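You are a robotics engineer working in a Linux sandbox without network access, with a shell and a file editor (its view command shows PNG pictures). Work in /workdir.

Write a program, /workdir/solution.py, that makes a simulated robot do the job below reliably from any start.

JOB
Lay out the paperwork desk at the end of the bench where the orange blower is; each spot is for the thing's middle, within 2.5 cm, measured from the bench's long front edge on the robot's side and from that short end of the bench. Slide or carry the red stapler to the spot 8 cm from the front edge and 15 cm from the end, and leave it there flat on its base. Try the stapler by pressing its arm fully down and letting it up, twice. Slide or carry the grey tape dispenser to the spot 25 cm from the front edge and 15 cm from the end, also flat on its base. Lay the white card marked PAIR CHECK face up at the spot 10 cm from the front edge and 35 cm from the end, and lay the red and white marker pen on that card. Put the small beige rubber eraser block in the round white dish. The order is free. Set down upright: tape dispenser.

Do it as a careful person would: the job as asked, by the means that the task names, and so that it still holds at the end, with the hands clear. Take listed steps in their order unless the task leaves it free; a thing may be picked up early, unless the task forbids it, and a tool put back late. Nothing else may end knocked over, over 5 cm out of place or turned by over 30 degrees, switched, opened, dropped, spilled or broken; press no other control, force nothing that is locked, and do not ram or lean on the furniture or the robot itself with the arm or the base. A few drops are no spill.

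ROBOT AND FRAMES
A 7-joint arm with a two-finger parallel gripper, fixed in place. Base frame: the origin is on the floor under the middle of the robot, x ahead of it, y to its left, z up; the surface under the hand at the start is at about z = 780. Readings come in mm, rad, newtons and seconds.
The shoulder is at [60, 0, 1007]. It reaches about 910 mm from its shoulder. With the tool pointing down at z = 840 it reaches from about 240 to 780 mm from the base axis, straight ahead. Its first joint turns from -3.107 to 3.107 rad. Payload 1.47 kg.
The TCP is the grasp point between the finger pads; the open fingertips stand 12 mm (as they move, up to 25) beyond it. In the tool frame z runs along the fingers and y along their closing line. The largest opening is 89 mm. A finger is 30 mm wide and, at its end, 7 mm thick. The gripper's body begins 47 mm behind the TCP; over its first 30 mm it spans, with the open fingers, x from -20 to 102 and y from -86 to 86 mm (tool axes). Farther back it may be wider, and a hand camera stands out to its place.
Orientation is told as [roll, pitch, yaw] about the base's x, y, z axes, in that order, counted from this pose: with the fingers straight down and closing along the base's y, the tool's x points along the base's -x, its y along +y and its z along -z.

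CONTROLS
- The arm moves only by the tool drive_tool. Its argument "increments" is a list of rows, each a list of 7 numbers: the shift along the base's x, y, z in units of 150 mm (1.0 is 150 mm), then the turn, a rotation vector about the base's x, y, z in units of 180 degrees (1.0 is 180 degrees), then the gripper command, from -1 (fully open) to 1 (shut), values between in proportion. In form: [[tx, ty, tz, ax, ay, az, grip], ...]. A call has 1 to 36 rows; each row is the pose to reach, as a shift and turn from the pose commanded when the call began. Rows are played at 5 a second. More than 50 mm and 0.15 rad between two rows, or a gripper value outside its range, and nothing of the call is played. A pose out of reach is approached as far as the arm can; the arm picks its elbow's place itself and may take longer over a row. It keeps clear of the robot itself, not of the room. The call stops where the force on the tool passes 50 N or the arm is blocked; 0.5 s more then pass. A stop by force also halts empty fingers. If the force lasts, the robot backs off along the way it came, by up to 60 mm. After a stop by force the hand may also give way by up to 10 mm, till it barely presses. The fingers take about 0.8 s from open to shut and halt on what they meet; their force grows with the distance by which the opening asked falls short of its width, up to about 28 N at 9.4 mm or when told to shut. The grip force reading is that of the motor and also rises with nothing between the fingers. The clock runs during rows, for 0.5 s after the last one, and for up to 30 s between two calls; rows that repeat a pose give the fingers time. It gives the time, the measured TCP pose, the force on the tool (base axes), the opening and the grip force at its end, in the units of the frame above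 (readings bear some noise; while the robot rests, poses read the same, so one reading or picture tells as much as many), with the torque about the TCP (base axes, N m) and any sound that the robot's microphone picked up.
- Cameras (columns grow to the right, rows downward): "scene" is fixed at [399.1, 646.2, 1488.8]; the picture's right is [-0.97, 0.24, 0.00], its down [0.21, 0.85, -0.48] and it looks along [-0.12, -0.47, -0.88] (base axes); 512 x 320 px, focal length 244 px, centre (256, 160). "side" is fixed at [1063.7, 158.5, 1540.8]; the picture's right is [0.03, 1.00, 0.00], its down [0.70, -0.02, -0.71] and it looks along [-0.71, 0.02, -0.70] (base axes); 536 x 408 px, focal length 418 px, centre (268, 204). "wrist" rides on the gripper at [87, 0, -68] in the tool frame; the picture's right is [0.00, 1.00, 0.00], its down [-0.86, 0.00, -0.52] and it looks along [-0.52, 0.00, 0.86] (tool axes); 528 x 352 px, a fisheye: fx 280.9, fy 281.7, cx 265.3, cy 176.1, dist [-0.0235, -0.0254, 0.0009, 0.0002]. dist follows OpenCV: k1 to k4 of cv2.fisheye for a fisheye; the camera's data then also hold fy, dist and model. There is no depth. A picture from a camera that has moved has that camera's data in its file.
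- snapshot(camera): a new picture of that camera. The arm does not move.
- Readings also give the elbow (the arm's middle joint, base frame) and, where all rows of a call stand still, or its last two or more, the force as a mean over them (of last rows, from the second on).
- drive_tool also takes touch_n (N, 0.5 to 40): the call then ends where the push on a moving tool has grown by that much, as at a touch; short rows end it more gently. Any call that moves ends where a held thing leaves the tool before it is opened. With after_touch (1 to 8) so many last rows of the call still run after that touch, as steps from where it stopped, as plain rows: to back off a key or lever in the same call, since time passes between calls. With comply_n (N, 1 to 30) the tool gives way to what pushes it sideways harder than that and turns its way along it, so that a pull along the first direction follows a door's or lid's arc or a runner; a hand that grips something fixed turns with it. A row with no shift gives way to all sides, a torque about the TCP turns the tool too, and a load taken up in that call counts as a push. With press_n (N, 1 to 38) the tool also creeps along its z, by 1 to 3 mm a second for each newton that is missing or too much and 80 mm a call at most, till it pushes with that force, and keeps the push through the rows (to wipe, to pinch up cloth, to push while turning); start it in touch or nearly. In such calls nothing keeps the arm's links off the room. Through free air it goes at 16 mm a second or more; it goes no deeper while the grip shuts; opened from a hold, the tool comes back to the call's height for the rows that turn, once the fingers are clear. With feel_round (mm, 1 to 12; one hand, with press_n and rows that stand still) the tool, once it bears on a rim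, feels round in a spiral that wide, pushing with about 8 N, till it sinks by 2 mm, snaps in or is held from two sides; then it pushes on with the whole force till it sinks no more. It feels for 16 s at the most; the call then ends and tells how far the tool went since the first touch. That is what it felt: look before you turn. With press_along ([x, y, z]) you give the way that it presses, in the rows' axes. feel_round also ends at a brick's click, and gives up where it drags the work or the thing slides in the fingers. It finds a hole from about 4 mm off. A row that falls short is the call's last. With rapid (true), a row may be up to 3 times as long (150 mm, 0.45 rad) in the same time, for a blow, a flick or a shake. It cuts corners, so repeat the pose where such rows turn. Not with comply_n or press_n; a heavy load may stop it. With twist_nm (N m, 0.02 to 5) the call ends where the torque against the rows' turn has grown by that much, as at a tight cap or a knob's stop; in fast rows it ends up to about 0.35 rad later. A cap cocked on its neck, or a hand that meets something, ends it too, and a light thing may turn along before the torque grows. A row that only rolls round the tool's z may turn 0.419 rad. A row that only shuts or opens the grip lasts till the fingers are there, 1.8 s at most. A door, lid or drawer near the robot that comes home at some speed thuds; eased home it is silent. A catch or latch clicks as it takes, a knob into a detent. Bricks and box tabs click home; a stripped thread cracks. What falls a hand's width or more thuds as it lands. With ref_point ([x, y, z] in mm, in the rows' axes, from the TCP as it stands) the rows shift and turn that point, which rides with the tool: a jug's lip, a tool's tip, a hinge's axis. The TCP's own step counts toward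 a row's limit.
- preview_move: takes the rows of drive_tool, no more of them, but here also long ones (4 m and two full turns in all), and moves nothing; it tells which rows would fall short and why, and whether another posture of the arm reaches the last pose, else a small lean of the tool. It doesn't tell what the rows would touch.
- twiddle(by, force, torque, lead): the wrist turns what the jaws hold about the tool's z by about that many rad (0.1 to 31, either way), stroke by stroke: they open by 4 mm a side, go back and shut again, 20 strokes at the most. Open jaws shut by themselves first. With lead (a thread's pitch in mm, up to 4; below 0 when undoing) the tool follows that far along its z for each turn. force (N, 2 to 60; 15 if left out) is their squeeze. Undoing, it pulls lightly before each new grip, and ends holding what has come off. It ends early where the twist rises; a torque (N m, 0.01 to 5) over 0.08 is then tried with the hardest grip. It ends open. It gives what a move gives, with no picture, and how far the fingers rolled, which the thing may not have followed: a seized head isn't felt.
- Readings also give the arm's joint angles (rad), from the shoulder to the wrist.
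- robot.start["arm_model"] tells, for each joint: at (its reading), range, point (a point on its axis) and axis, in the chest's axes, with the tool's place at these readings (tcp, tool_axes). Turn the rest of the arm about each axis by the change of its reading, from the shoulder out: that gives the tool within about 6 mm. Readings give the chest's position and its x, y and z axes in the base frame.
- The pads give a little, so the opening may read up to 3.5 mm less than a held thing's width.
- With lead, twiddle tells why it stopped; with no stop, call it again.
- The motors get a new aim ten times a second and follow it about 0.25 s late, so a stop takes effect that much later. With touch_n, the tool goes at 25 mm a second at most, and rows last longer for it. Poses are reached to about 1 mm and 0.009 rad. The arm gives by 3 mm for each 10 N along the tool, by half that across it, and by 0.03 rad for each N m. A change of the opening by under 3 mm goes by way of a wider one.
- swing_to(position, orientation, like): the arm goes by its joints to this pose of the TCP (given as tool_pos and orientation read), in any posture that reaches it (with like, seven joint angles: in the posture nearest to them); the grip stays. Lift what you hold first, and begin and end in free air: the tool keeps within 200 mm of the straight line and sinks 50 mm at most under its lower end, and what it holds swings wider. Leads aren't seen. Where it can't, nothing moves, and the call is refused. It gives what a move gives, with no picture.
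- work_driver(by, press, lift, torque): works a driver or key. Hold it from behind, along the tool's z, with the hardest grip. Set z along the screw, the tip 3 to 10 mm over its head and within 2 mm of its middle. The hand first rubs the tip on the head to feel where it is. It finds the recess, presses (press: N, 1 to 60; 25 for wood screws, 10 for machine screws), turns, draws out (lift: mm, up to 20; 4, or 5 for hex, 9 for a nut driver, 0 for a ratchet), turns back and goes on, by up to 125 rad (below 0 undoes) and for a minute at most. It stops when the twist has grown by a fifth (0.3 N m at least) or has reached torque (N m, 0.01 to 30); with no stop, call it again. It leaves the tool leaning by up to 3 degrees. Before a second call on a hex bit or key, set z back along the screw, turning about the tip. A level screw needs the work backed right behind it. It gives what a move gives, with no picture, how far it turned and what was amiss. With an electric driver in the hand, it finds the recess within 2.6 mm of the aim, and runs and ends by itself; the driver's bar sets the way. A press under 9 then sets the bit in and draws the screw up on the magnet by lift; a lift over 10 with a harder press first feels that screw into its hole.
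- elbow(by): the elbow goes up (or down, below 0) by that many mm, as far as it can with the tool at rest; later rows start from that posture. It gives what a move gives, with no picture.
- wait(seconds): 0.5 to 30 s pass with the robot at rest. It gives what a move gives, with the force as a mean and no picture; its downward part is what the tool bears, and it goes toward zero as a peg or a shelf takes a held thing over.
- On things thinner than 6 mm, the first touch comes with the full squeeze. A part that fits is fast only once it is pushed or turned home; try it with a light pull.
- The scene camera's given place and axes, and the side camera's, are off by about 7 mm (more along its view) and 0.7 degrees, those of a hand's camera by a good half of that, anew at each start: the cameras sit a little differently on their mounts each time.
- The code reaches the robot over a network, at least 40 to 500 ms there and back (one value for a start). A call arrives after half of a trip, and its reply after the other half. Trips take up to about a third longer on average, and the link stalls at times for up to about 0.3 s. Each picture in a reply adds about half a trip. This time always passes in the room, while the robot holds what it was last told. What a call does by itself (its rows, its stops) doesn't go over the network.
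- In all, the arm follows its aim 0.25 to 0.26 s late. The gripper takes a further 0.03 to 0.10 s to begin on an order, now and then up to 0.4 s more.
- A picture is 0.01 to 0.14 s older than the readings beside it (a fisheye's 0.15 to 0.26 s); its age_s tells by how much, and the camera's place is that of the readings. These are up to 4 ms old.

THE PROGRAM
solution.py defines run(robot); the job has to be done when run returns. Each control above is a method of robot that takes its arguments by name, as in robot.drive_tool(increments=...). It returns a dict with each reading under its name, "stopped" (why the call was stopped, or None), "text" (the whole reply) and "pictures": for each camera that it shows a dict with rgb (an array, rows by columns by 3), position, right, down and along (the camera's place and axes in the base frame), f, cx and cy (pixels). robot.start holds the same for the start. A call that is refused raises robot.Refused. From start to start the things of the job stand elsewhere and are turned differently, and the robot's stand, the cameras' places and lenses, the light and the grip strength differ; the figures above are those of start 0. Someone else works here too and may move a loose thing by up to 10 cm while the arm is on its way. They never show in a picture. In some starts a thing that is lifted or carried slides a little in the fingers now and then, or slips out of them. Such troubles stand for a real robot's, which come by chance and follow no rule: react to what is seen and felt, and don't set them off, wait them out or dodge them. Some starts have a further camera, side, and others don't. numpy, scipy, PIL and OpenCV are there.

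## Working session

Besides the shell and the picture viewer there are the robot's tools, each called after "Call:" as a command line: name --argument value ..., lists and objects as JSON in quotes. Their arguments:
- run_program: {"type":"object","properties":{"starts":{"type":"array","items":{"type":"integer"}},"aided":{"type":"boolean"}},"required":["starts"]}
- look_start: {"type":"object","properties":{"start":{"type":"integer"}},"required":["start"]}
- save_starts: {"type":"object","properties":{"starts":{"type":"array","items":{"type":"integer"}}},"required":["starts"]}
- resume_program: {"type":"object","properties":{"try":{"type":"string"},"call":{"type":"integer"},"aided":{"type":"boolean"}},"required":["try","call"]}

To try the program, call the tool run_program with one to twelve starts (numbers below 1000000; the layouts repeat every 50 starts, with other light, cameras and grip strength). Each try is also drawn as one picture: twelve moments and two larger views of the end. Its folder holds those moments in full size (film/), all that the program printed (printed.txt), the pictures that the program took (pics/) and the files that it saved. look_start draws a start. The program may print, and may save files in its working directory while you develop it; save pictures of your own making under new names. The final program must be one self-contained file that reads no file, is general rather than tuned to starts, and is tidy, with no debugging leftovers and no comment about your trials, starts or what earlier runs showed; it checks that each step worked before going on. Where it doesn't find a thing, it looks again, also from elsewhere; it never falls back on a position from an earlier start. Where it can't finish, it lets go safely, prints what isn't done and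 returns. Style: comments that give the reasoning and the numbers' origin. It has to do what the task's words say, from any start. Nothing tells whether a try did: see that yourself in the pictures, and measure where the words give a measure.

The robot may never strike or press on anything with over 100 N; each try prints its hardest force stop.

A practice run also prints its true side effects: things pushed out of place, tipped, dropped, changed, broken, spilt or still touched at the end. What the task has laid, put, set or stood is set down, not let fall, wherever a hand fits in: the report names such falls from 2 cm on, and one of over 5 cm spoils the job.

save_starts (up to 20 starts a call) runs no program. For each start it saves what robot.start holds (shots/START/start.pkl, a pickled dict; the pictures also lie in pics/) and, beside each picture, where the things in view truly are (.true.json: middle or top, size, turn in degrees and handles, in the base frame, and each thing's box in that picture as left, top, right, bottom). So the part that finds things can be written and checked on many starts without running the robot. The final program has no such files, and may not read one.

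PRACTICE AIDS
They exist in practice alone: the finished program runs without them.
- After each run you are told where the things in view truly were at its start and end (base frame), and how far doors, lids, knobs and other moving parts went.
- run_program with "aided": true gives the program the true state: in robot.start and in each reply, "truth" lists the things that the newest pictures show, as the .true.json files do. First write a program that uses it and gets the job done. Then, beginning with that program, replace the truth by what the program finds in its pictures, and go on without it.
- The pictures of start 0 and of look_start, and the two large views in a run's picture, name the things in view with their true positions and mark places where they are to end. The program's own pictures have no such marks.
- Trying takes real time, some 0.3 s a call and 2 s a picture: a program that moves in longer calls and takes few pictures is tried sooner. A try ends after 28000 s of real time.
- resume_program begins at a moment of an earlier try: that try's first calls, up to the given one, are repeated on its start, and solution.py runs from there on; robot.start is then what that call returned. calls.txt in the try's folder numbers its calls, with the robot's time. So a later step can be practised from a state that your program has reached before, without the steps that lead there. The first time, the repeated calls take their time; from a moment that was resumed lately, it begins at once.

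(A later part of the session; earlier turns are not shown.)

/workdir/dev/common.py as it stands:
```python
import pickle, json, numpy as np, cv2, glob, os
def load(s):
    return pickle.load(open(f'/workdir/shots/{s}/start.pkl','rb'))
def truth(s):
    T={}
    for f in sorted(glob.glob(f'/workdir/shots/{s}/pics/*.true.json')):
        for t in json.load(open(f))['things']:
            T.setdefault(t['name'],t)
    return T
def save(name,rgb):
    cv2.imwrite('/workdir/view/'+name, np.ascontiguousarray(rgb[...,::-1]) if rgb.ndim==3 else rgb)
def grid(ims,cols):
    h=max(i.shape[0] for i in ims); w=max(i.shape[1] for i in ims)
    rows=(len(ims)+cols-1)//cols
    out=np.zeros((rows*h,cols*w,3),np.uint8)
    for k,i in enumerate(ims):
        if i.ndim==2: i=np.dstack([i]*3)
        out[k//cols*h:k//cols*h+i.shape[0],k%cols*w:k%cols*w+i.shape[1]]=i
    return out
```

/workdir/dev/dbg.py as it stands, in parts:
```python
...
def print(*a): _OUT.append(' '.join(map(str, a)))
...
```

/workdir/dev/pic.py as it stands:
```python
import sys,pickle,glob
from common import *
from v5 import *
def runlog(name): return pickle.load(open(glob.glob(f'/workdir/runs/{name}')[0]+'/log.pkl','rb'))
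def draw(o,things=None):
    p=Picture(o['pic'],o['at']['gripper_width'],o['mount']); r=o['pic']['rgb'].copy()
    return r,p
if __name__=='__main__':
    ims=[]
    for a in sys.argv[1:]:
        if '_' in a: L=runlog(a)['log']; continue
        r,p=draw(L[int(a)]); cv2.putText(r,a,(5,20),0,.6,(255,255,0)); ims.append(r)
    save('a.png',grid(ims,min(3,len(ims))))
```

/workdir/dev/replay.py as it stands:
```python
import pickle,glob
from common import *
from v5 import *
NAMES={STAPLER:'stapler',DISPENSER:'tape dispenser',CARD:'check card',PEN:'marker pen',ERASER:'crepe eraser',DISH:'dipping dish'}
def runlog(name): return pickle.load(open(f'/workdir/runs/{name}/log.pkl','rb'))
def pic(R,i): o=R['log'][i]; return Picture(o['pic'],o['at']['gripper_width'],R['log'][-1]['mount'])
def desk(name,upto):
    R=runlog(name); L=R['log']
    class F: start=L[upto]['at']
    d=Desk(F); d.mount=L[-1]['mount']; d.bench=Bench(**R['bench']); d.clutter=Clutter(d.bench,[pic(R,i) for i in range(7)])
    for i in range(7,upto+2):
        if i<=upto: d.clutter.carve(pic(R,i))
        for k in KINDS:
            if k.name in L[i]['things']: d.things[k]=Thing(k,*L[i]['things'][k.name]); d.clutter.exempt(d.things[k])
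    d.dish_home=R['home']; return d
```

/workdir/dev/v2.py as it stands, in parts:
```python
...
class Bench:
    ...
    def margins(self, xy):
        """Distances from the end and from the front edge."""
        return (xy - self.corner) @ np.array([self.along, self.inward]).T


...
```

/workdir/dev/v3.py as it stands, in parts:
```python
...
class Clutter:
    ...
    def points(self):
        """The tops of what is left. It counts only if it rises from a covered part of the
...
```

Call:
run_program --starts '[20,21,17]' --aided true

```text
start 20: the program ran to its end; ended at 410 s after 192 calls; force stops 0; side effects: none; picture: runs/013_start20/film.png
truly, at the start (base frame, mm): stapler middle [473.0, 118.0, 796.0], turned -45.0 degrees; bench end top [396.0, 340.0, 780.0], turned -45.0 degrees; stapler arm middle [474.0, 117.0, 821.0], turned to -0.0 degrees (shut 0.0, open 9.0); tape dispenser middle [725.0, 29.0, 816.0], turned -45.0 degrees; check card middle [594.0, 156.0, 781.0], turned -45.0 degrees; marker pen middle [488.0, 342.0, 789.0], turned -52.0 degrees; crepe eraser middle [476.0, 526.0, 788.0], turned -35.0 degrees; dip dish top [346.0, 475.0, 788.0], turned 7.0 degrees; dipping dish middle [346.0, 475.0, 803.0], turned 7.0 degrees; parcel scale tare button middle [625.0, 314.0, 799.0], slid to -0.0 (shut 0.0, open 2.0)
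truly, at the end (base frame, mm): stapler middle [267.0, 339.0, 796.0], turned -45.0 degrees; bench end top [396.0, 340.0, 780.0], turned -45.0 degrees; stapler arm middle [268.0, 338.0, 821.0], turned to -0.0 degrees (shut 0.0, open 9.0); tape dispenser middle [400.0, 456.0, 816.0], turned 105.0 degrees; check card middle [427.0, 213.0, 781.0], turned -49.0 degrees; marker pen middle [426.0, 210.0, 791.0], turned -49.0 degrees; crepe eraser middle [307.0, 485.0, 796.0], turned -30.0 degrees; dip dish top [307.0, 486.0, 788.0], turned 7.0 degrees; dipping dish middle [307.0, 486.0, 803.0], turned 7.0 degrees; heat dial middle [497.0, 618.0, 840.0], turned to -45.0 degrees (shut -45.0, open 45.0); blower switch middle [551.0, 566.0, 836.0], turned to -12.0 degrees (shut -12.0, open 12.0); blower head middle [585.0, 656.0, 945.0], turned to -0.0 degrees (shut -30.0, open 25.0); hot-air blower middle [562.0, 633.0, 872.0], turned -45.0 degrees; parcel scale tare button middle [625.0, 314.0, 799.0], slid to -0.0 (shut 0.0, open 2.0); parcel scale middle [647.0, 414.0, 789.0], turned -45.0 degrees
truly, parts that move: stapler arm turns from 0 (shut) to 9 (open) degrees: -0 at the start, -0 to 9 on the way, -0 at the end; parcel scale tare button slides from 0 (shut) to 2 (open) mm: -0 at the start, -0 to -0 on the way, -0 at the end; heat dial turns from -45 (shut) to 45 (open) degrees: -45 at the start, -45 to -45 on the way, -45 at the end; silver right shoe ankle chain turns from -70 (shut) to 70 (open) degrees: 0 at the start, 0 to 0 on the way, 0 at the end; silver left shoe ankle chain turns from -70 (shut) to 70 (open) degrees: 0 at the start, 0 to 0 on the way, 0 at the end; blower head turns from -30 (shut) to 25 (open) degrees: -0 at the start, -0 to -0 on the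 way, -0 at the end; blower switch turns from -12 (shut) to 12 (open) degrees: -12 at the start, -12 to -12 on the way, -12 at the end; top drawer slides from 0 (shut) to 315 (open) mm: 0 at the start, 0 to 0 on the way, 0 at the end
put the eraser in the dish | put the eraser in the dish | stand the tape dispenser o | stand the tape dispenser o | stand the stapler on its s | press the stapler twice | lay the card on its spot | lay the card on its spot | lay the card on its spot | lay the pen on the card | the desk is laid out | STOPs 0
off: [2, 12, 3] pen 3 eraser 1 dish 41
cpu 28 pictures 48

start 21: the program ran to its end; ended at 577 s after 238 calls; force stops 0; side effects: none; picture: runs/013_start21/film.png
truly, at the start (base frame, mm): stapler middle [566.0, -54.0, 796.0], turned -45.0 degrees; bench end top [325.0, 340.0, 780.0], turned -45.0 degrees; stapler arm middle [567.0, -55.0, 821.0], turned to -0.0 degrees (shut 0.0, open 9.0); tape dispenser middle [609.0, -6.0, 816.0], turned -45.0 degrees; check card middle [600.0, 125.0, 781.0], turned -45.0 degrees; marker pen middle [445.0, 304.0, 789.0], turned -45.0 degrees; crepe eraser middle [391.0, 497.0, 788.0], turned -90.0 degrees; dip dish top [247.0, 524.0, 788.0], turned 39.0 degrees; short end of the ankle strap middle [629.0, 235.0, 866.0]; short end of the ankle strap middle [693.0, 173.0, 866.0]; parcel scale tare button middle [554.0, 314.0, 799.0], slid to -0.0 (shut 0.0, open 2.0); ankle strap middle [678.0, 238.0, 843.0]
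truly, at the end (base frame, mm): stapler middle [198.0, 341.0, 796.0], turned -45.0 degrees; bench end top [325.0, 340.0, 780.0], turned -45.0 degrees; stapler arm middle [199.0, 340.0, 821.0], turned to -0.0 degrees (shut 0.0, open 9.0); tape dispenser middle [326.0, 460.0, 816.0], turned -95.0 degrees; check card middle [355.0, 217.0, 781.0], turned -48.0 degrees; marker pen middle [356.0, 215.0, 791.0], turned -47.0 degrees; crepe eraser middle [247.0, 523.0, 796.0], turned -30.0 degrees; dip dish top [247.0, 524.0, 788.0], turned 39.0 degrees; dipping dish middle [247.0, 524.0, 803.0], turned 39.0 degrees; heat dial middle [426.0, 617.0, 840.0], turned to -45.0 degrees (shut -45.0, open 45.0); blower switch middle [480.0, 566.0, 836.0], turned to -12.0 degrees (shut -12.0, open 12.0); blower head middle [514.0, 656.0, 945.0], turned to -0.0 degrees (shut -30.0, open 25.0); hot-air blower middle [491.0, 633.0, 872.0], turned -45.0 degrees; parcel scale middle [576.0, 414.0, 789.0], turned -45.0 degrees; parcel scale tare button middle [554.0, 314.0, 799.0], slid to -0.0 (shut 0.0, open 2.0)
truly, parts that move: stapler arm turns from 0 (shut) to 9 (open) degrees: -0 at the start, -0 to 9 on the way, -0 at the end; parcel scale tare button slides from 0 (shut) to 2 (open) mm: -0 at the start, -0 to -0 on the way, -0 at the end; heat dial turns from -45 (shut) to 45 (open) degrees: -45 at the start, -45 to -45 on the way, -45 at the end; blower switch turns from -12 (shut) to 12 (open) degrees: -12 at the start, -12 to -12 on the way, -12 at the end; blower head turns from -30 (shut) to 25 (open) degrees: -0 at the start, -0 to -0 on the way, -0 at the end; silver left shoe ankle chain turns from -70 (shut) to 70 (open) degrees: 0 at the start, 0 to 0 on the way,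 0 at the end; silver right shoe ankle chain turns from -70 (shut) to 70 (open) degrees: 0 at the start, 0 to 0 on the way, 0 at the end
put the eraser in the dish | NOT FOUND[9] dish | stand the tape dispenser o | touched something on the w | stand the tape dispenser o | touched something on the w | stand the tape dispenser o | touched something on the w | stand the tape dispenser o | touched something on the w | stand the tape dispenser o | touched something on the w | stand the tape dispenser o | touched something on the w | stand the stapler on its s | touched something on the w | stand the stapler on its s | press the stapler twice | lay the card on its spot | lay the card on its spot | lay the card on its spot | lay the pen on the card | stand the tape dispenser o | the desk is laid out | STOPs 0
off: [1, 8, 5] pen 2 eraser 1 dish 0
cpu 51 pictures 66

start 17: the program ran to its end; ended at 445 s after 199 calls; force stops 0; side effects: none; picture: runs/013_start17/film.png
truly, at the start (base frame, mm): stapler middle [455.0, 115.0, 796.0], turned -45.0 degrees; bench end top [360.0, 375.0, 780.0], turned -45.0 degrees; stapler arm middle [456.0, 114.0, 821.0], turned to -0.0 degrees (shut 0.0, open 9.0); tape dispenser middle [750.0, 64.0, 816.0], turned -45.0 degrees; check card middle [611.0, 159.0, 781.0], turned -45.0 degrees; marker pen middle [484.0, 354.0, 789.0], turned 143.0 degrees; crepe eraser middle [481.0, 509.0, 788.0], turned -45.0 degrees; dip dish top [379.0, 554.0, 788.0], turned 23.0 degrees; dipping dish middle [379.0, 554.0, 803.0], turned 23.0 degrees
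truly, at the end (base frame, mm): stapler middle [233.0, 375.0, 796.0], turned -45.0 degrees; bench end top [360.0, 375.0, 780.0], turned -45.0 degrees; stapler arm middle [234.0, 374.0, 821.0], turned to -0.0 degrees (shut 0.0, open 9.0); tape dispenser middle [351.0, 498.0, 816.0], turned 135.0 degrees; check card middle [391.0, 249.0, 781.0], turned -51.0 degrees; marker pen middle [391.0, 250.0, 791.0], turned 130.0 degrees; crepe eraser middle [378.0, 590.0, 796.0], turned -105.0 degrees; dip dish top [377.0, 591.0, 788.0], turned 23.0 degrees; dipping dish middle [377.0, 591.0, 803.0], turned 23.0 degrees; heat dial middle [461.0, 653.0, 840.0], turned to -45.0 degrees (shut -45.0, open 45.0); blower switch middle [516.0, 601.0, 836.0], turned to -12.0 degrees (shut -12.0, open 12.0); blower head middle [550.0, 691.0, 945.0], turned to -0.0 degrees (shut -30.0, open 25.0); hot-air blower middle [527.0, 668.0, 872.0], turned -45.0 degrees; parcel scale middle [611.0, 449.0, 789.0], turned -45.0 degrees; parcel scale tare button middle [590.0, 350.0, 799.0], slid to -0.0 (shut 0.0, open 2.0); hot-air blower cord middle [721.0, 668.0, 790.0]
truly, parts that move: stapler arm turns from 0 (shut) to 9 (open) degrees: -0 at the start, -0 to 9 on the way, -0 at the end; heat dial turns from -45 (shut) to 45 (open) degrees: -45 at the start, -45 to -45 on the way, -45 at the end; parcel scale tare button slides from 0 (shut) to 2 (open) mm: -0 at the start, -0 to -0 on the way, -0 at the end; silver left shoe ankle chain turns from -70 (shut) to 70 (open) degrees: 0 at the start, 0 to 0 on the way, 0 at the end; silver right shoe ankle chain turns from -70 (shut) to 70 (open) degrees: 0 at the start, 0 to 0 on the way, 0 at the end; blower head turns from -30 (shut) to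 25 (open) degrees: -0 at the start, -0 to -0 on the way, -0 at the end; blower switch turns from -12 (shut) to 12 (open) degrees: -12 at the start, -12 to -12 on the way, -12 at the end
put the eraser in the dish | there is no room for the h | stand the tape dispenser o | touched something on the w | stand the tape dispenser o | touched something on the w | stand the tape dispenser o | there is no room for the h | stand the stapler on its s | press the stapler twice | lay the card on its spot | lay the card on its spot | lay the card on its spot | lay the pen on the card | put the eraser in the dish | stand the tape dispenser o | the desk is laid out | STOPs 0
off: [0, 3, 3] pen 1 eraser 1 dish 37
cpu 37 pictures 56
```

```bash
cd /workdir/runs; grep -n -E "approach|touched|TOUCH|about|no room|fit.*(stapler|dispenser)" 013_start21/dbg.txt | cut -c1-170 | sed -n 1,75p
```

```text
12:    fit[6] stapler [690, 62] yaw-45 s0.95 err [ 0.1 -0.5] -0 z16
13:    fit[6] tape dispenser [685, 127] yaw-45 s0.66 err [-1.   0.6] -0 z36
16:about to put the eraser in the dish
24:   approach ('eraser', 'x=0 tips=3 width=40 opening=56 cost=2 turn=-360 tilt=-12 y=0 firm=1', 'clear', 13.5)
35:about to stand the tape dispenser on its spot
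38:    fit[11] tape dispenser [687, 126] yaw-45 s0.80 err [ 0.5 -1.7] 0 z36
42:    fit[12] tape dispenser [688, 126] yaw-45 s0.74 err [ 1.2 -2.5] 0 z36
43:   approach ('tape dispenser', 'x=26 tips=49 width=19 opening=34 cost=16 turn=-540 tilt=0 y=0 firm=0', 'clear', 13.4)
44:      #40 t111 drive r15 uv[713, 126] h78.0 rpy[0, 0, 135] w33.8 F[-0.6, -0.3, 0.3] j3 0.4 {'touch_n': 2.5} TOUCH 
45:touched something on the way down to the tape dispenser
48:    fit[13] tape dispenser [687, 126] yaw-45 s0.78 err [ 0.6 -1.8] 0 z36
49:about to stand the tape dispenser on its spot
52:    fit[14] tape dispenser [687, 126] yaw-45 s0.81 err [ 0.4 -1.6] -0 z36
56:    fit[15] tape dispenser [688, 126] yaw-45 s0.68 err [ 1.  -1.8] 0 z36
57:   approach ('tape dispenser', 'x=0 tips=12 width=58 opening=67 cost=2 turn=-540 tilt=0 y=0 firm=1', 'clear', -3.1)
58:      #50 t133 drive r27 uv[687, 126] h64.2 rpy[0, 0, 135] w67.0 F[0.9, 1.0, 1.5] j3 0.3 {'touch_n': 2.5} TOUCH 
59:touched something on the way down to the tape dispenser
62:    fit[16] tape dispenser [687, 126] yaw-45 s0.80 err [ 0.4 -1.6] 0 z36
63:about to stand the tape dispenser on its spot
66:    fit[17] tape dispenser [687, 126] yaw-45 s0.78 err [ 0.7 -2. ] 0 z36
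71:    fit[18] tape dispenser [688, 126] yaw-45 s0.68 err [ 1.  -1.8] 0 z36
72:   approach ('tape dispenser', 'x=0 tips=28 width=58 opening=67 cost=6 turn=-540 tilt=0 y=0 firm=1', 'clear', -3.2)
73:      #61 t156 drive r22 uv[688, 126] h64.0 rpy[0, 0, 135] w66.9 F[1.2, -0.1, 1.9] j3 0.3 {'touch_n': 2.5} TOUCH 
74:touched something on the way down to the tape dispenser
77:    fit[19] tape dispenser [687, 126] yaw-45 s0.79 err [ 0.7 -1.8] 0 z36
78:about to stand the tape dispenser on its spot
81:    fit[20] tape dispenser [687, 126] yaw-45 s0.78 err [ 0.6 -1.5] 0 z36
85:    fit[21] tape dispenser [687, 126] yaw-45 s0.66 err [ 0.6 -1.7] 0 z36
86:   approach ('tape dispenser', 'x=-14 tips=12 width=58 opening=67 cost=7 turn=-540 tilt=0 y=0 firm=1', 'clear', -3.0)
87:      #71 t178 drive r27 uv[674, 127] h63.6 rpy[0, 0, 135] w66.7 F[2.6, 0.7, 1.5] j3 0.3 {'touch_n': 2.5} TOUCH 
88:touched something on the way down to the tape dispenser
91:    fit[22] tape dispenser [687, 126] yaw-45 s0.78 err [ 0.4 -1.5] 0 z36
92:about to stand the tape dispenser on its spot
96:    fit[23] tape dispenser [684, 128] yaw-45 s0.64 err [-0.5  1.3] -0 z36
100:    fit[24] tape dispenser [685, 128] yaw-45 s0.60 err [0.6 1.1] -0 z36
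101:   approach ('tape dispenser', 'x=14 tips=12 width=58 opening=67 cost=9 turn=-360 tilt=12 y=0 firm=1', 'clear', -1.7)
102:      #82 t209 drive r28 uv[703, 127] h53.6 rpy[0, 12, -45] w66.7 F[1.0, 0.8, -0.4] j3 0.7 {'touch_n': 2.5} TOUCH 
103:touched something on the way down to the tape dispenser
106:    fit[25] tape dispenser [685, 128] yaw-45 s0.57 err [0.3 0.7] -0 z36
107:about to stand the tape dispenser on its spot
111:    fit[26] tape dispenser [687, 126] yaw-45 s0.78 err [ 0.2 -1.6] 0 z36
115:    fit[27] tape dispenser [687, 126] yaw-45 s0.66 err [ 0.6 -1.5] 0 z36
116:   approach ('tape dispenser', 'x=-14 tips=28 width=58 opening=67 cost=11 turn=-540 tilt=0 y=0 firm=1', 'clear', -3.4)
117:      #93 t239 drive r22 uv[673, 127] h63.1 rpy[0, 0, 135] w66.8 F[1.4, 0.3, 2.1] j3 0.3 {'touch_n': 2.5} TOUCH 
118:touched something on the way down to the tape dispenser
121:    fit[28] tape dispenser [687, 126] yaw-45 s0.80 err [ 0.4 -1.5] 0 z36
122:about to stand the stapler on its spot
125:    fit[29] stapler [690, 62] yaw-45 s0.98 err [-0.4 -1.1] 0 z16
129:    fit[30] stapler [689, 61] yaw-45 s0.97 err [-1. -1.] 0 z16
130:   approach ('stapler', 'x=0 tips=22 width=36 opening=45 cost=6 turn=-540 tilt=0 y=0 firm=1', 'clear', -1.1)
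131:      #103 t261 drive r19 uv[690, 63] h61.4 rpy[0, 0, 135] w45.1 F[-0.5, -1.1, 0.8] j3 0.2 {'touch_n': 2.5} TOUCH 
132:touched something on the way down to the stapler
135:    fit[31] stapler [690, 61] yaw-45 s0.97 err [-0.6 -1. ] 0 z16
136:about to stand the stapler on its spot
139:    fit[32] stapler [691, 61] yaw-45 s1.00 err [ 0.3 -2.1] 0 z16
144:    fit[33] stapler [692, 61] yaw-45 s1.00 err [ 0.6 -2.5] 0 z16
145:   approach ('stapler', 'x=-36 tips=5 width=36 opening=45 cost=7 turn=-540 tilt=0 y=0 firm=1', 'clear', -1.1)
151:      #119 t304 drive r14 uv[114, 79] h30.0 rpy[0, 0, 135] w36.4 F[-0.3, 0.2, -2.8] j3 1.0 {'touch_n': 4.1} TOUCH 
155:    fit[34] stapler [150, 78] yaw-45 s1.00 err [ 0.1 -1.9] -0 z16
156:about to press the stapler twice
158:    fit[35] stapler [150, 79] yaw-46 s1.00 err [ 0.2 -1.4] -1 z16
163:    fit[36] stapler [150, 79] yaw-46 s1.00 err [-0.  -1.4] -1 z16
164:   approach ('stapler', 'x=-41 tips=57 width=0 opening=0 cost=0 turn=-450 tilt=0 y=0 firm=1', 'clear', 87.8)
181:    fit[37] stapler [151, 80] yaw-46 s1.00 err [ 0.9 -1.4] -1 z16
182:about to lay the card on its spot
189:   approach ('card', 'x=0 tips=2 width=0 opening=0 cost=0 turn=-225 tilt=0 y=0 firm=1', 'clear', 14.6)
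190:      #154 t377 drive r12 uv[587, 214] h26.8 rpy[0, 0, -90] w0.1 F[-0.1, -0.6, 0.4] j3 0.0 {'touch_n': 3} TOUCH 
196:about to lay the card on its spot
204:   approach ('card', 'x=0 tips=2 width=0 opening=0 cost=0 turn=-225 tilt=0 y=0 firm=1', 'clear', 40.8)
205:      #167 t406 drive r12 uv[507, 172] h26.6 rpy[0, 0, -90] w0.0 F[-0.5, 0.2, 1.1] j3 0.1 {'touch_n': 3} TOUCH 
211:about to lay the card on its spot
218:   approach ('card', 'x=0 tips=2 width=0 opening=0 cost=0 turn=-225 tilt=0 y=0 firm=1', 'clear', 50.9)
219:      #179 t433 drive r12 uv[440, 125] h26.7 rpy[0, 0, -92] w0.0 F[-0.4, -0.5, 0.5] j3 0.1 {'touch_n': 3} TOUCH 
225:about to lay the pen on the card
233:   approach ('marker pen', 'x=30 tips=2 width=16 opening=34 cost=8 turn=-360 tilt=15 y=0 firm=1', 'clear', -0.9)
```

```bash
cd /workdir/runs; sed -n '/about to put/,/about to stand the stapler/p' 013_start17/dbg.txt | cut -c1-170 | head -70
```

```text
about to put the eraser in the dish
      #17 t38 drive r13 uv[269, 351] h194.8 rpy[0, 12, -45] w88.8 F[0.29, 0.24, 0.02] j3 0.6   
    fit[7] eraser [231, 350] yaw135 s0.96 err [-0.3  0.3] 0 z8
there is no room for the hand at the eraser
about to stand the tape dispenser on its spot
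   arrange ([150, 250], -45, 'dish', [103, 336], 'home', [129, 310], 'gap', 12)
      #19 t44 drive r16 uv[142, 297] h171.5 rpy[0, 8, -90] w88.8 F[0.05, -0.05, -0.3] j3 0.5   
    fit[8] dish [128, 310] yaw0 s1.00 err [ 0.5 -0.5] 0 z23
      #21 t46 drive r3 uv[142, 297] h171.7 rpy[0, 8, -90] w30.6 F[-0.06, 0.09, -0.11] j3 0.5   
      #22 t48 drive r4 uv[141, 297] h171.2 rpy[0, 8, -90] w30.6 F[0.09, 0.09, 0.03] j3 0.5   
      #23 t52 drive r20 uv[132, 305] h86.1 rpy[0, 8, -90] w30.6 F[0.14, -0.31, -0.07] j3 0.5 {'touch_n': 2.5}  
    fit[9] dish [128, 310] yaw0 s1.00 err [ 0.6 -0.5] 0 z23
   approach ('dish', 'x=0 tips=29 width=52 opening=30 cost=1 turn=-90 tilt=8 y=0 firm=1', 'clear', 13.9)
      #25 t56 drive r13 uv[129, 309] h53.8 rpy[0, 8, -90] w30.6 F[-0.49, 0.11, -0.31] j3 0.5 {'touch_n': 2.5}  
      #26 t58 drive r3 uv[129, 309] h53.5 rpy[0, 8, -90] w51.7 F[0.15, 0.07, -0.53] j3 0.5   
      #27 t61 drive r12 uv[101, 334] h53.3 rpy[0, 8, -90] w51.7 F[0.17, 0.12, -1.62] j3 0.4 {'touch_n': 12}  
      #28 t62 drive r3 uv[101, 334] h54.2 rpy[0, 8, -90] w30.5 F[-0.05, 0.09, -0.02] j3 0.4   
      #29 t65 drive r9 uv[118, 316] h225.2 rpy[0, 8, -90] w30.5 F[-0.26, -0.14, 0.07] j3 0.5   
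      #30 t67 drive r3 uv[118, 316] h225.0 rpy[0, 8, -90] w88.1 F[0.23, 0.09, -0.13] j3 0.5   
    fit[10] dish [100, 334] yaw0 s0.99 err [-0.1 -0.7] 0 z23
      #32 t76 drive r36 uv[518, 243] h172.6 rpy[0, 29, 160] w88.1 F[-0.02, 0.02, 0.24] j3 0.0   
      #33 t78 drive r11 uv[614, 225] h160.3 rpy[0, 34, 135] w88.1 F[-0.01, -0.1, 0.25] j3 -0.1   
    fit[11] tape dispenser [734, 225] yaw-45 s0.74 err [-2.9  0.4] -0 z36
      #35 t81 drive r3 uv[614, 225] h160.2 rpy[0, 34, 135] w67.2 F[0.01, 0.17, 0.29] j3 -0.1   
      #36 t83 drive r4 uv[612, 225] h160.2 rpy[0, 34, 135] w67.2 F[0.2, 0.01, -0.1] j3 -0.1   
      #37 t86 drive r14 uv[644, 225] h114.1 rpy[0, 34, 134] w67.2 F[0.02, 0.13, 0.01] j3 -0.1 {'touch_n': 2.5}  
    fit[12] tape dispenser [734, 224] yaw-45 s0.68 err [-3.   0.3] -0 z36
   approach ('tape dispenser', 'x=-45 tips=28 width=58 opening=67 cost=26 turn=-540 tilt=34 y=0 firm=0', 'clear', 3.9)
      #39 t90 drive r26 uv[666, 225] h81.5 rpy[0, 34, 135] w67.2 F[-1.0, 0.0, 0.1] j3 -0.1 {'touch_n': 2.5} TOUCH 
touched something on the way down to the tape dispenser
      #40 t92 drive r6 uv[613, 225] h159.6 rpy[0, 34, 135] w67.2 F[-0.43, -0.18, 0.08] j3 -0.1   
      #41 t94 drive r3 uv[614, 225] h159.6 rpy[0, 34, 135] w88.8 F[-0.12, -0.16, -0.1] j3 -0.1   
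    fit[13] tape dispenser [734, 225] yaw-45 s0.72 err [-3.   0.9] -0 z36
about to stand the tape dispenser on its spot
   arrange ([150, 250], -45, 'dish', [100, 334], 'home', [129, 310], 'gap', 10)
      #43 t97 drive r4 uv[602, 225] h160.3 rpy[0, 34, 135] w88.8 F[-0.1, 0.02, 0.17] j3 -0.1   
    fit[14] tape dispenser [734, 225] yaw-45 s0.72 err [-2.8  0.4] -0 z36
      #45 t100 drive r3 uv[602, 225] h160.4 rpy[0, 34, 135] w72.0 F[0.09, -0.04, 0.04] j3 -0.1   
      #46 t102 drive r4 uv[601, 225] h159.4 rpy[0, 34, 135] w72.0 F[-0.08, 0.13, -0.05] j3 -0.1   
      #47 t105 drive r14 uv[633, 225] h113.8 rpy[0, 34, 135] w72.0 F[-0.15, 0.18, -0.12] j3 -0.1 {'touch_n': 2.5}  
    fit[15] tape dispenser [734, 224] yaw-45 s0.68 err [-3.5  0.7] -0 z36
   approach ('tape dispenser', 'x=-45 tips=12 width=58 opening=72 cost=19 turn=-540 tilt=34 y=0 firm=0', 'clear', 1.7)
      #49 t110 drive r33 uv[658, 225] h78.0 rpy[0, 34, 135] w72.0 F[-0.5, -0.8, 0.6] j3 -0.2 {'touch_n': 2.5} TOUCH 
touched something on the way down to the tape dispenser
      #50 t112 drive r6 uv[602, 225] h160.3 rpy[0, 34, 134] w72.0 F[-0.18, 0.29, 0.07] j3 -0.1   
      #51 t113 drive r3 uv[602, 225] h160.2 rpy[0, 34, 134] w88.8 F[0.02, -0.1, 0.07] j3 -0.1   
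    fit[16] tape dispenser [735, 225] yaw-45 s0.72 err [-2.5  0.4] -0 z36
about to stand the tape dispenser on its spot
   arrange ([150, 250], -45, 'dish', [100, 334], 'home', [129, 310], 'gap', 10)
      #53 t116 drive r5 uv[644, 227] h159.3 rpy[0, 34, 135] w88.8 F[0.42, -0.19, 0.07] j3 -0.1   
    fit[17] tape dispenser [734, 225] yaw-45 s0.78 err [-2.7  0.5] -0 z36
there is no room for the hand at the tape dispenser
about to stand the stapler on its spot
about to put the eraser in the dish
      #156 t331 drive r23 uv[261, 351] h160.2 rpy[0, 12, -45] w89.0 F[-0.02, -0.11, 0.23] j3 -0.2   
    fit[43] eraser [231, 350] yaw135 s0.92 err [-0.4  0.5] -0 z8
      #158 t334 drive r3 uv[261, 351] h160.2 rpy[0, 12, -45] w48.6 F[-0.03, 0.13, -0.07] j3 -0.2   
      #159 t335 drive r4 uv[260, 350] h160.0 rpy[0, 12, -45] w48.6 F[0.01, -0.11, 0.06] j3 -0.2   
      #160 t341 drive r23 uv[240, 350] h58.4 rpy[0, 12, -45] w48.6 F[-0.07, 0.44, 0.11] j3 -0.2 {'touch_n': 2.5}  
    fit[44] eraser [233, 351] yaw135 s0.73 err [ 2.  -0.6] 0 z8
   approach ('eraser', 'x=0 tips=6 width=40 opening=49 cost=6 turn=-180 tilt=12 y=0 firm=1', 'clear', -1.5)
      #162 t344 drive r11 uv[233, 351] h32.8 rpy[0, 12, -45] w48.6 F[0.13, -0.01, -0.23] j3 -0.2 {'touch_n': 2.5}  
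      #163 t345 drive r3 uv[233, 351] h32.9 rpy[0, 12, -45] w39.9 F[-0.29, 0.0, 0.03] j3 -0.2   
      #164 t353 drive r35 uv[102, 331] h91.1 rpy[0, 12, -105] w39.9 F[0.05, 0.44, -0.53] j3 -0.4   
      #165 t354 drive r3 uv[102, 331] h91.2 rpy[0, 12, -105] w39.9 F[0.06, 0.17, -0.23] j3 -0.4   
    fit[45] dish [100, 334] yaw0 s1.00 err [-0.3 -0.4] 0 z23
      #167 t362 drive r35 uv[102, 333] h45.1 rpy[0, 12, -105] w39.9 F[1.3, 0.1, 0.0] j3 -0.4 {'touch_n': 2} TOUCH 
      #168 t363 drive r3 uv[102, 333] h45.1 rpy[0, 12, -105] w44.6 F[0.0, 0.13, 0.03] j3 -0.4   
      #169 t366 drive r8 uv[116, 309] h169.0 rpy[0, 12, -105] w44.6 F[0.05, -0.31, 0.13] j3 -0.4   
      #170 t367 drive r3 uv[116, 309] h168.8 rpy[0, 12, -105] w88.4 F[-0.03, -0.05, 0.08] j3 -0.4   
```

```bash
cd /workdir/runs; tail -45 013_start17/dbg.txt | cut -c1-170 | head -32; cd ../dev; python pic.py 013_start17 7 11 12 15 17 43
```

```text
      #160 t341 drive r23 uv[240, 350] h58.4 rpy[0, 12, -45] w48.6 F[-0.07, 0.44, 0.11] j3 -0.2 {'touch_n': 2.5}  
    fit[44] eraser [233, 351] yaw135 s0.73 err [ 2.  -0.6] 0 z8
   approach ('eraser', 'x=0 tips=6 width=40 opening=49 cost=6 turn=-180 tilt=12 y=0 firm=1', 'clear', -1.5)
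      #162 t344 drive r11 uv[233, 351] h32.8 rpy[0, 12, -45] w48.6 F[0.13, -0.01, -0.23] j3 -0.2 {'touch_n': 2.5}  
      #163 t345 drive r3 uv[233, 351] h32.9 rpy[0, 12, -45] w39.9 F[-0.29, 0.0, 0.03] j3 -0.2   
      #164 t353 drive r35 uv[102, 331] h91.1 rpy[0, 12, -105] w39.9 F[0.05, 0.44, -0.53] j3 -0.4   
      #165 t354 drive r3 uv[102, 331] h91.2 rpy[0, 12, -105] w39.9 F[0.06, 0.17, -0.23] j3 -0.4   
    fit[45] dish [100, 334] yaw0 s1.00 err [-0.3 -0.4] 0 z23
      #167 t362 drive r35 uv[102, 333] h45.1 rpy[0, 12, -105] w39.9 F[1.3, 0.1, 0.0] j3 -0.4 {'touch_n': 2} TOUCH 
      #168 t363 drive r3 uv[102, 333] h45.1 rpy[0, 12, -105] w44.6 F[0.0, 0.13, 0.03] j3 -0.4   
      #169 t366 drive r8 uv[116, 309] h169.0 rpy[0, 12, -105] w44.6 F[0.05, -0.31, 0.13] j3 -0.4   
      #170 t367 drive r3 uv[116, 309] h168.8 rpy[0, 12, -105] w88.4 F[-0.03, -0.05, 0.08] j3 -0.4   
    fit[46] eraser [102, 334] yaw75 s0.99 err [-0.3 -0.9] -0 z16
about to stand the tape dispenser on its spot
   arrange ([150, 250], -45, 'dish', [101, 334], 'home', [129, 310], 'gap', 10)
      #172 t377 drive r36 uv[517, 244] h162.0 rpy[0, 29, 162] w88.4 F[0.0, 0.27, 0.05] j3 -1.1   
      #173 t380 drive r13 uv[634, 225] h158.7 rpy[-1, 34, 135] w88.4 F[0.03, 0.14, 0.04] j3 -1.1   
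    fit[47] tape dispenser [733, 225] yaw-45 s0.76 err [-3.2  1.8] -0 z36
      #175 t383 drive r3 uv[634, 225] h158.7 rpy[-1, 34, 135] w72.8 F[-0.01, 0.04, -0.22] j3 -1.1   
      #176 t384 drive r4 uv[637, 225] h160.8 rpy[0, 34, 135] w72.3 F[0.0, 0.0, -0.2] j3 -1.1   
      #177 t388 drive r14 uv[669, 225] h113.2 rpy[0, 34, 134] w72.3 F[-0.13, -0.08, -0.2] j3 -1.0 {'touch_n': 2.5}  
    fit[48] tape dispenser [735, 225] yaw-45 s0.76 err [-2.6  0.2] -0 z36
   approach ('tape dispenser', 'x=-14 tips=20 width=58 opening=72 cost=11 turn=-540 tilt=34 y=0 firm=1', 'clear', 1.3)
      #179 t395 drive r29 uv[713, 226] h46.3 rpy[0, 34, 135] w72.8 F[0.01, 0.18, -0.07] j3 -0.9 {'touch_n': 2.5}  
      #180 t396 drive r3 uv[713, 226] h46.5 rpy[0, 34, 135] w58.3 F[0.04, 0.05, -0.05] j3 -0.9   
      #181 t405 drive r36 uv[357, 200] h59.0 rpy[0, 34, 135] w58.3 F[-0.14, -0.21, -6.06] j3 -1.2   
      #182 t413 drive r36 uv[182, 195] h58.3 rpy[0, 34, -143] w58.3 F[-0.15, -0.17, -6.12] j3 -1.0   
      #183 t418 drive r26 uv[169, 250] h58.4 rpy[0, 34, -45] w58.3 F[-0.05, 0.7, -6.3] j3 1.4   
      #184 t420 drive r3 uv[169, 250] h58.5 rpy[0, 34, -45] w58.3 F[0.44, 0.07, -5.84] j3 1.4   
      #185 t422 drive r14 uv[171, 250] h51.9 rpy[0, 35, -45] w58.3 F[0.5, -1.1, -1.8] j3 1.4 {'touch_n': 8.1} TOUCH 
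      #186 t424 drive r3 uv[170, 250] h52.1 rpy[0, 34, -45] w65.7 F[0.02, -0.08, -0.24] j3 1.4   
      #187 t426 drive r8 uv[243, 250] h160.1 rpy[0, 34, -45] w65.7 F[-0.08, 0.17, 0.54] j3 1.6   
```

View /workdir/view/a.png

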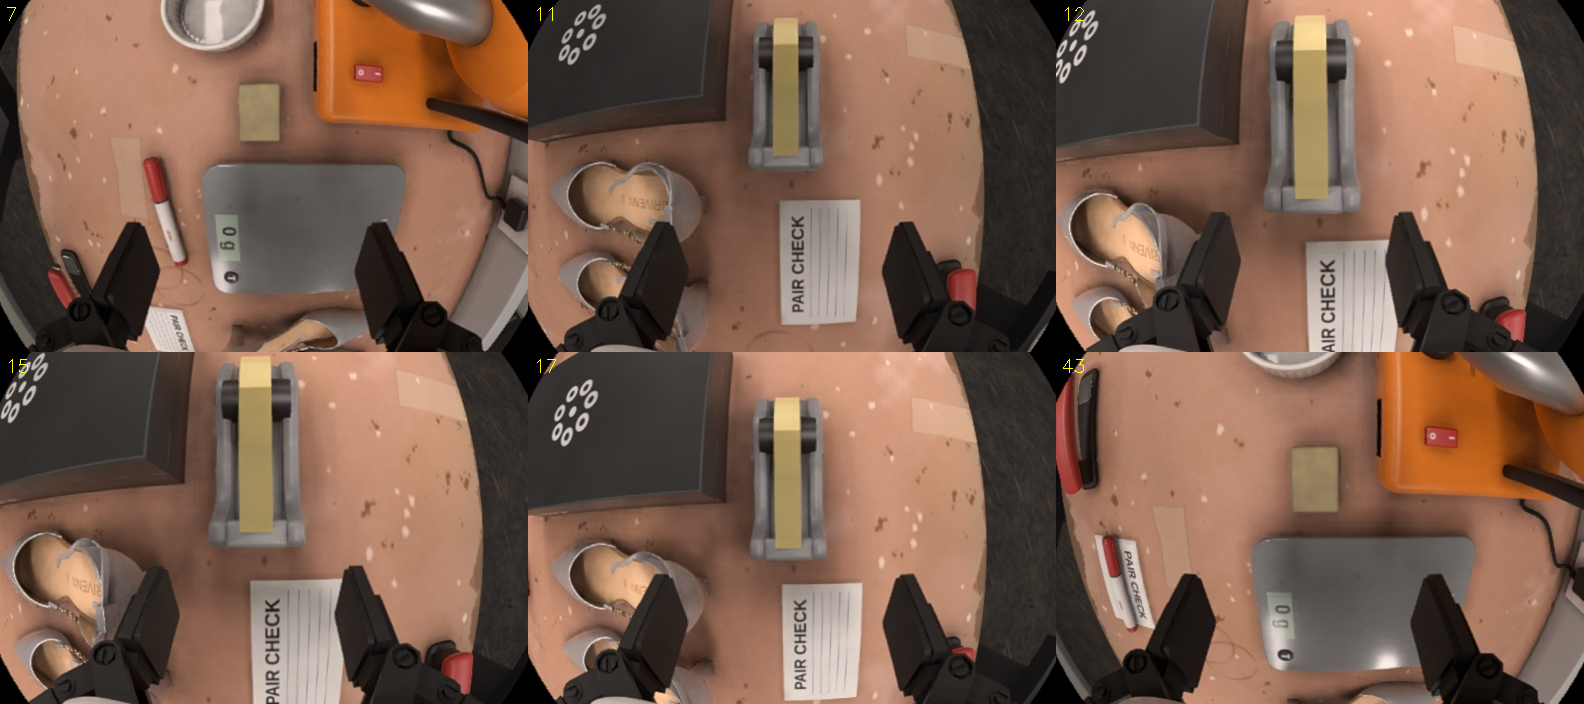

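```bash
cd /workdir/dev; cat > t12.py <<'E'
from replay import *
import sys
R=runlog('013_start17'); B=Bench(**R['bench']); T={}
for o in R['log']:
    for t in o['truth'] or []: T[t['name']]=t
for n,t in T.items():
    if any(w in n for w in ('shoe','strap','chain','blower','box','scale','dial','stop')):
        c=t.get('centre') or t.get('top'); print(n,B.margins(np.array(c[:2])).round(),c[2]-780,t.get('size'),t.get('yaw'))
d=desk('013_start17',12); P=d.clutter.points(); uv=B.margins(P[:,:2])
H=np.zeros((150,230)); np.maximum.at(H,((uv[:,1]/4).astype(int).clip(0,149),(uv[:,0]/4).astype(int).clip(0,229)),P[:,2]-B.z)
H=ndimage.grey_closing(H,2)
im=cv2.applyColorMap((H*1.3).astype(np.uint8),cv2.COLORMAP_TURBO)[...,::-1]; im=cv2.resize(im,None,fx=6,fy=6,interpolation=0)
for k in range(0,920,100): cv2.line(im,(k*3//2,0),(k*3//2,900),(255,255,255)); cv2.line(im,(0,k*3//2),(1380,k*3//2),(255,255,255))
save('a.png',im[::-1])
for v in range(272,330,8): print(v,H[v//4,140:185:2].astype(int))
E
python t12.py
```

```text
heat dial [116. 438.] 60.0 None None
short end of the ankle strap [530. 311.] 86.0 None None
parcel scale tare button [421. 315.] 19.0 None None
ankle strap [563. 348.] 63.0 None None
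parcel scale [366. 400.] 9.0 [170.0, 220.0, 18.0] -45.0
silver left shoe ankle chain [570. 369.] 47.0 None None
left party shoe [536. 412.] 54.0 [76.0, 247.0, 108.0] -41.0
silver right shoe ankle chain [604. 369.] 47.0 None None
right party shoe [636. 413.] 54.0 [76.0, 247.0, 108.0] -48.0
lid of the unlabelled shoe box [796. 431.] 70.0 [182.0, 295.0, 36.0] -44.0
blower head [152. 528.] 165.0 None None
blower switch [191. 440.] 56.0 None None
hot-air blower [152. 495.] 92.0 [170.0, 190.0, 185.0] -45.0
hot-air blower cord [289. 633.] 10.0 None None
hot-air blower plug [331. 698.] 65.0 [36.0, 40.0, 43.0] -45.0
272 [  0   0   0   0   0   0   0   0   0   0   0   0   0   0   0   0   0   0
 112 112 112 112 112]
280 [  0   0   0   0   0   0   0   0   0   0   0   0   0   0   0   0   0   0
 112 112 112 112 112]
288 [  0   0   0   0   0   0   0   0   0   0   0   0   0   0   0   0   0   0
 112 112 112 112 112]
296 [  0   0   0   0   0   0   0   0   0   0   0   0   0   0   0   0   0   0
 112 112 112 112 112]
304 [  0   0   0   0   0   0   0   0   0   0   0   0   0   0   0   0   0   0
 112 112 112 112 112]
312 [112   0   0   0   0   0   0   0   0   0 112 112 112  86   0   0   0   0
 112 112 112 112 112]
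320 [112 112   0   0   0   0   0   0 112 112 112 112 112  78   0   0   0   0
 112 112 112 112 112]
328 [112 112 112 112 112   0 112 112 112 112 112 112 112  86   0   0   0   0
 112 112 112 112 112]
```

View /workdir/view/a.png

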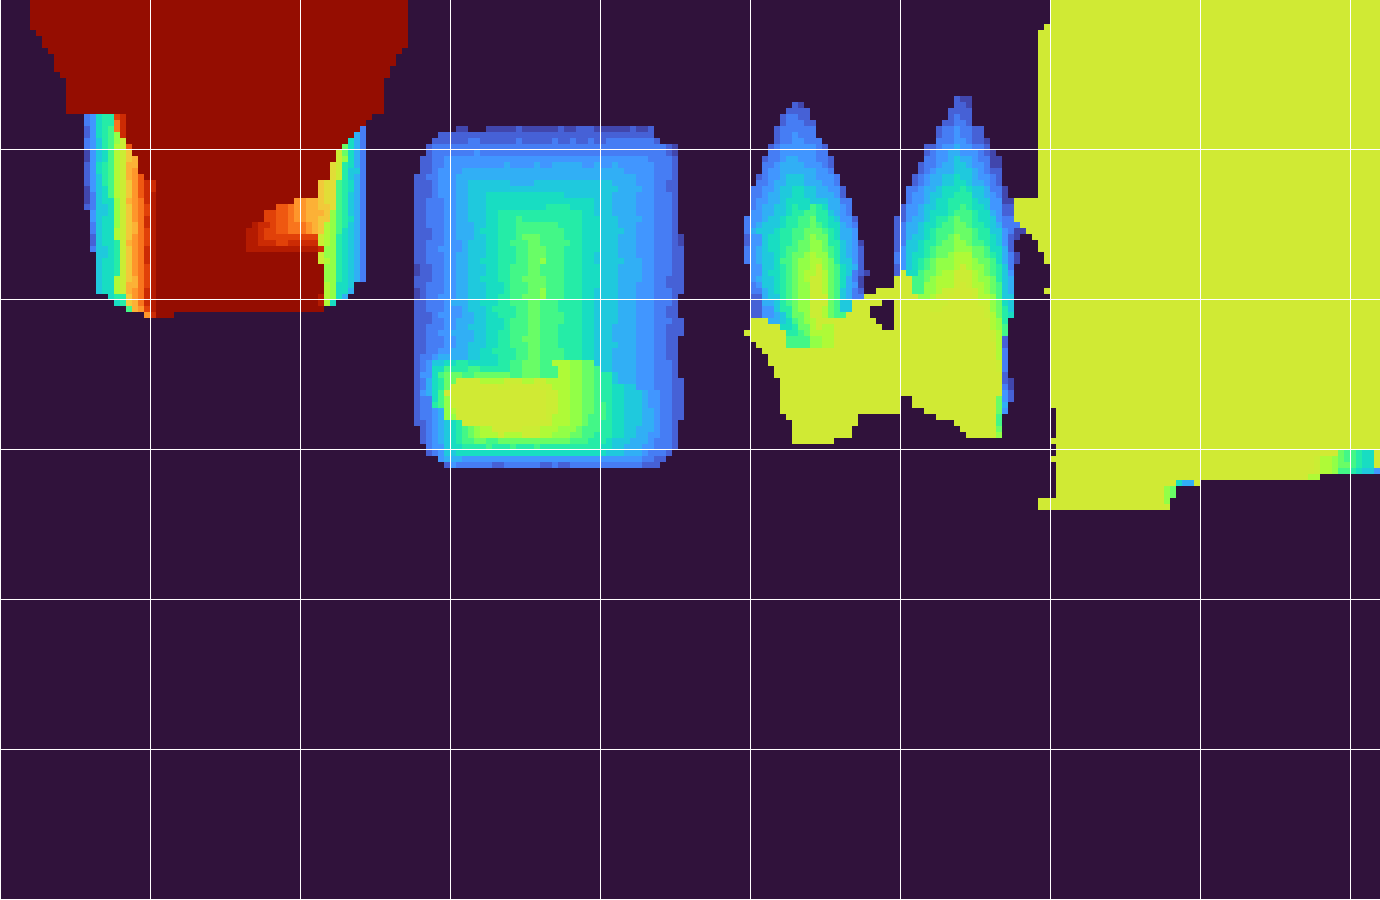

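```bash
cd /workdir/dev; cat > t13.py <<'E'
from replay import *
import sys
R=runlog(sys.argv[1]); ims=[]
for i in map(int,sys.argv[2:]):
    p=pic(R,i); im=p.data['rgb'].copy(); b=p.layers['bare']>0.5
    im[b]=(im[b]*0.6+np.array([0,90,0])).astype(np.uint8); ims.append(im)
save('a.png',grid(ims,3))
E
python t13.py 013_start17 2 3 4 5 7 12
```

```text
(no output)
```

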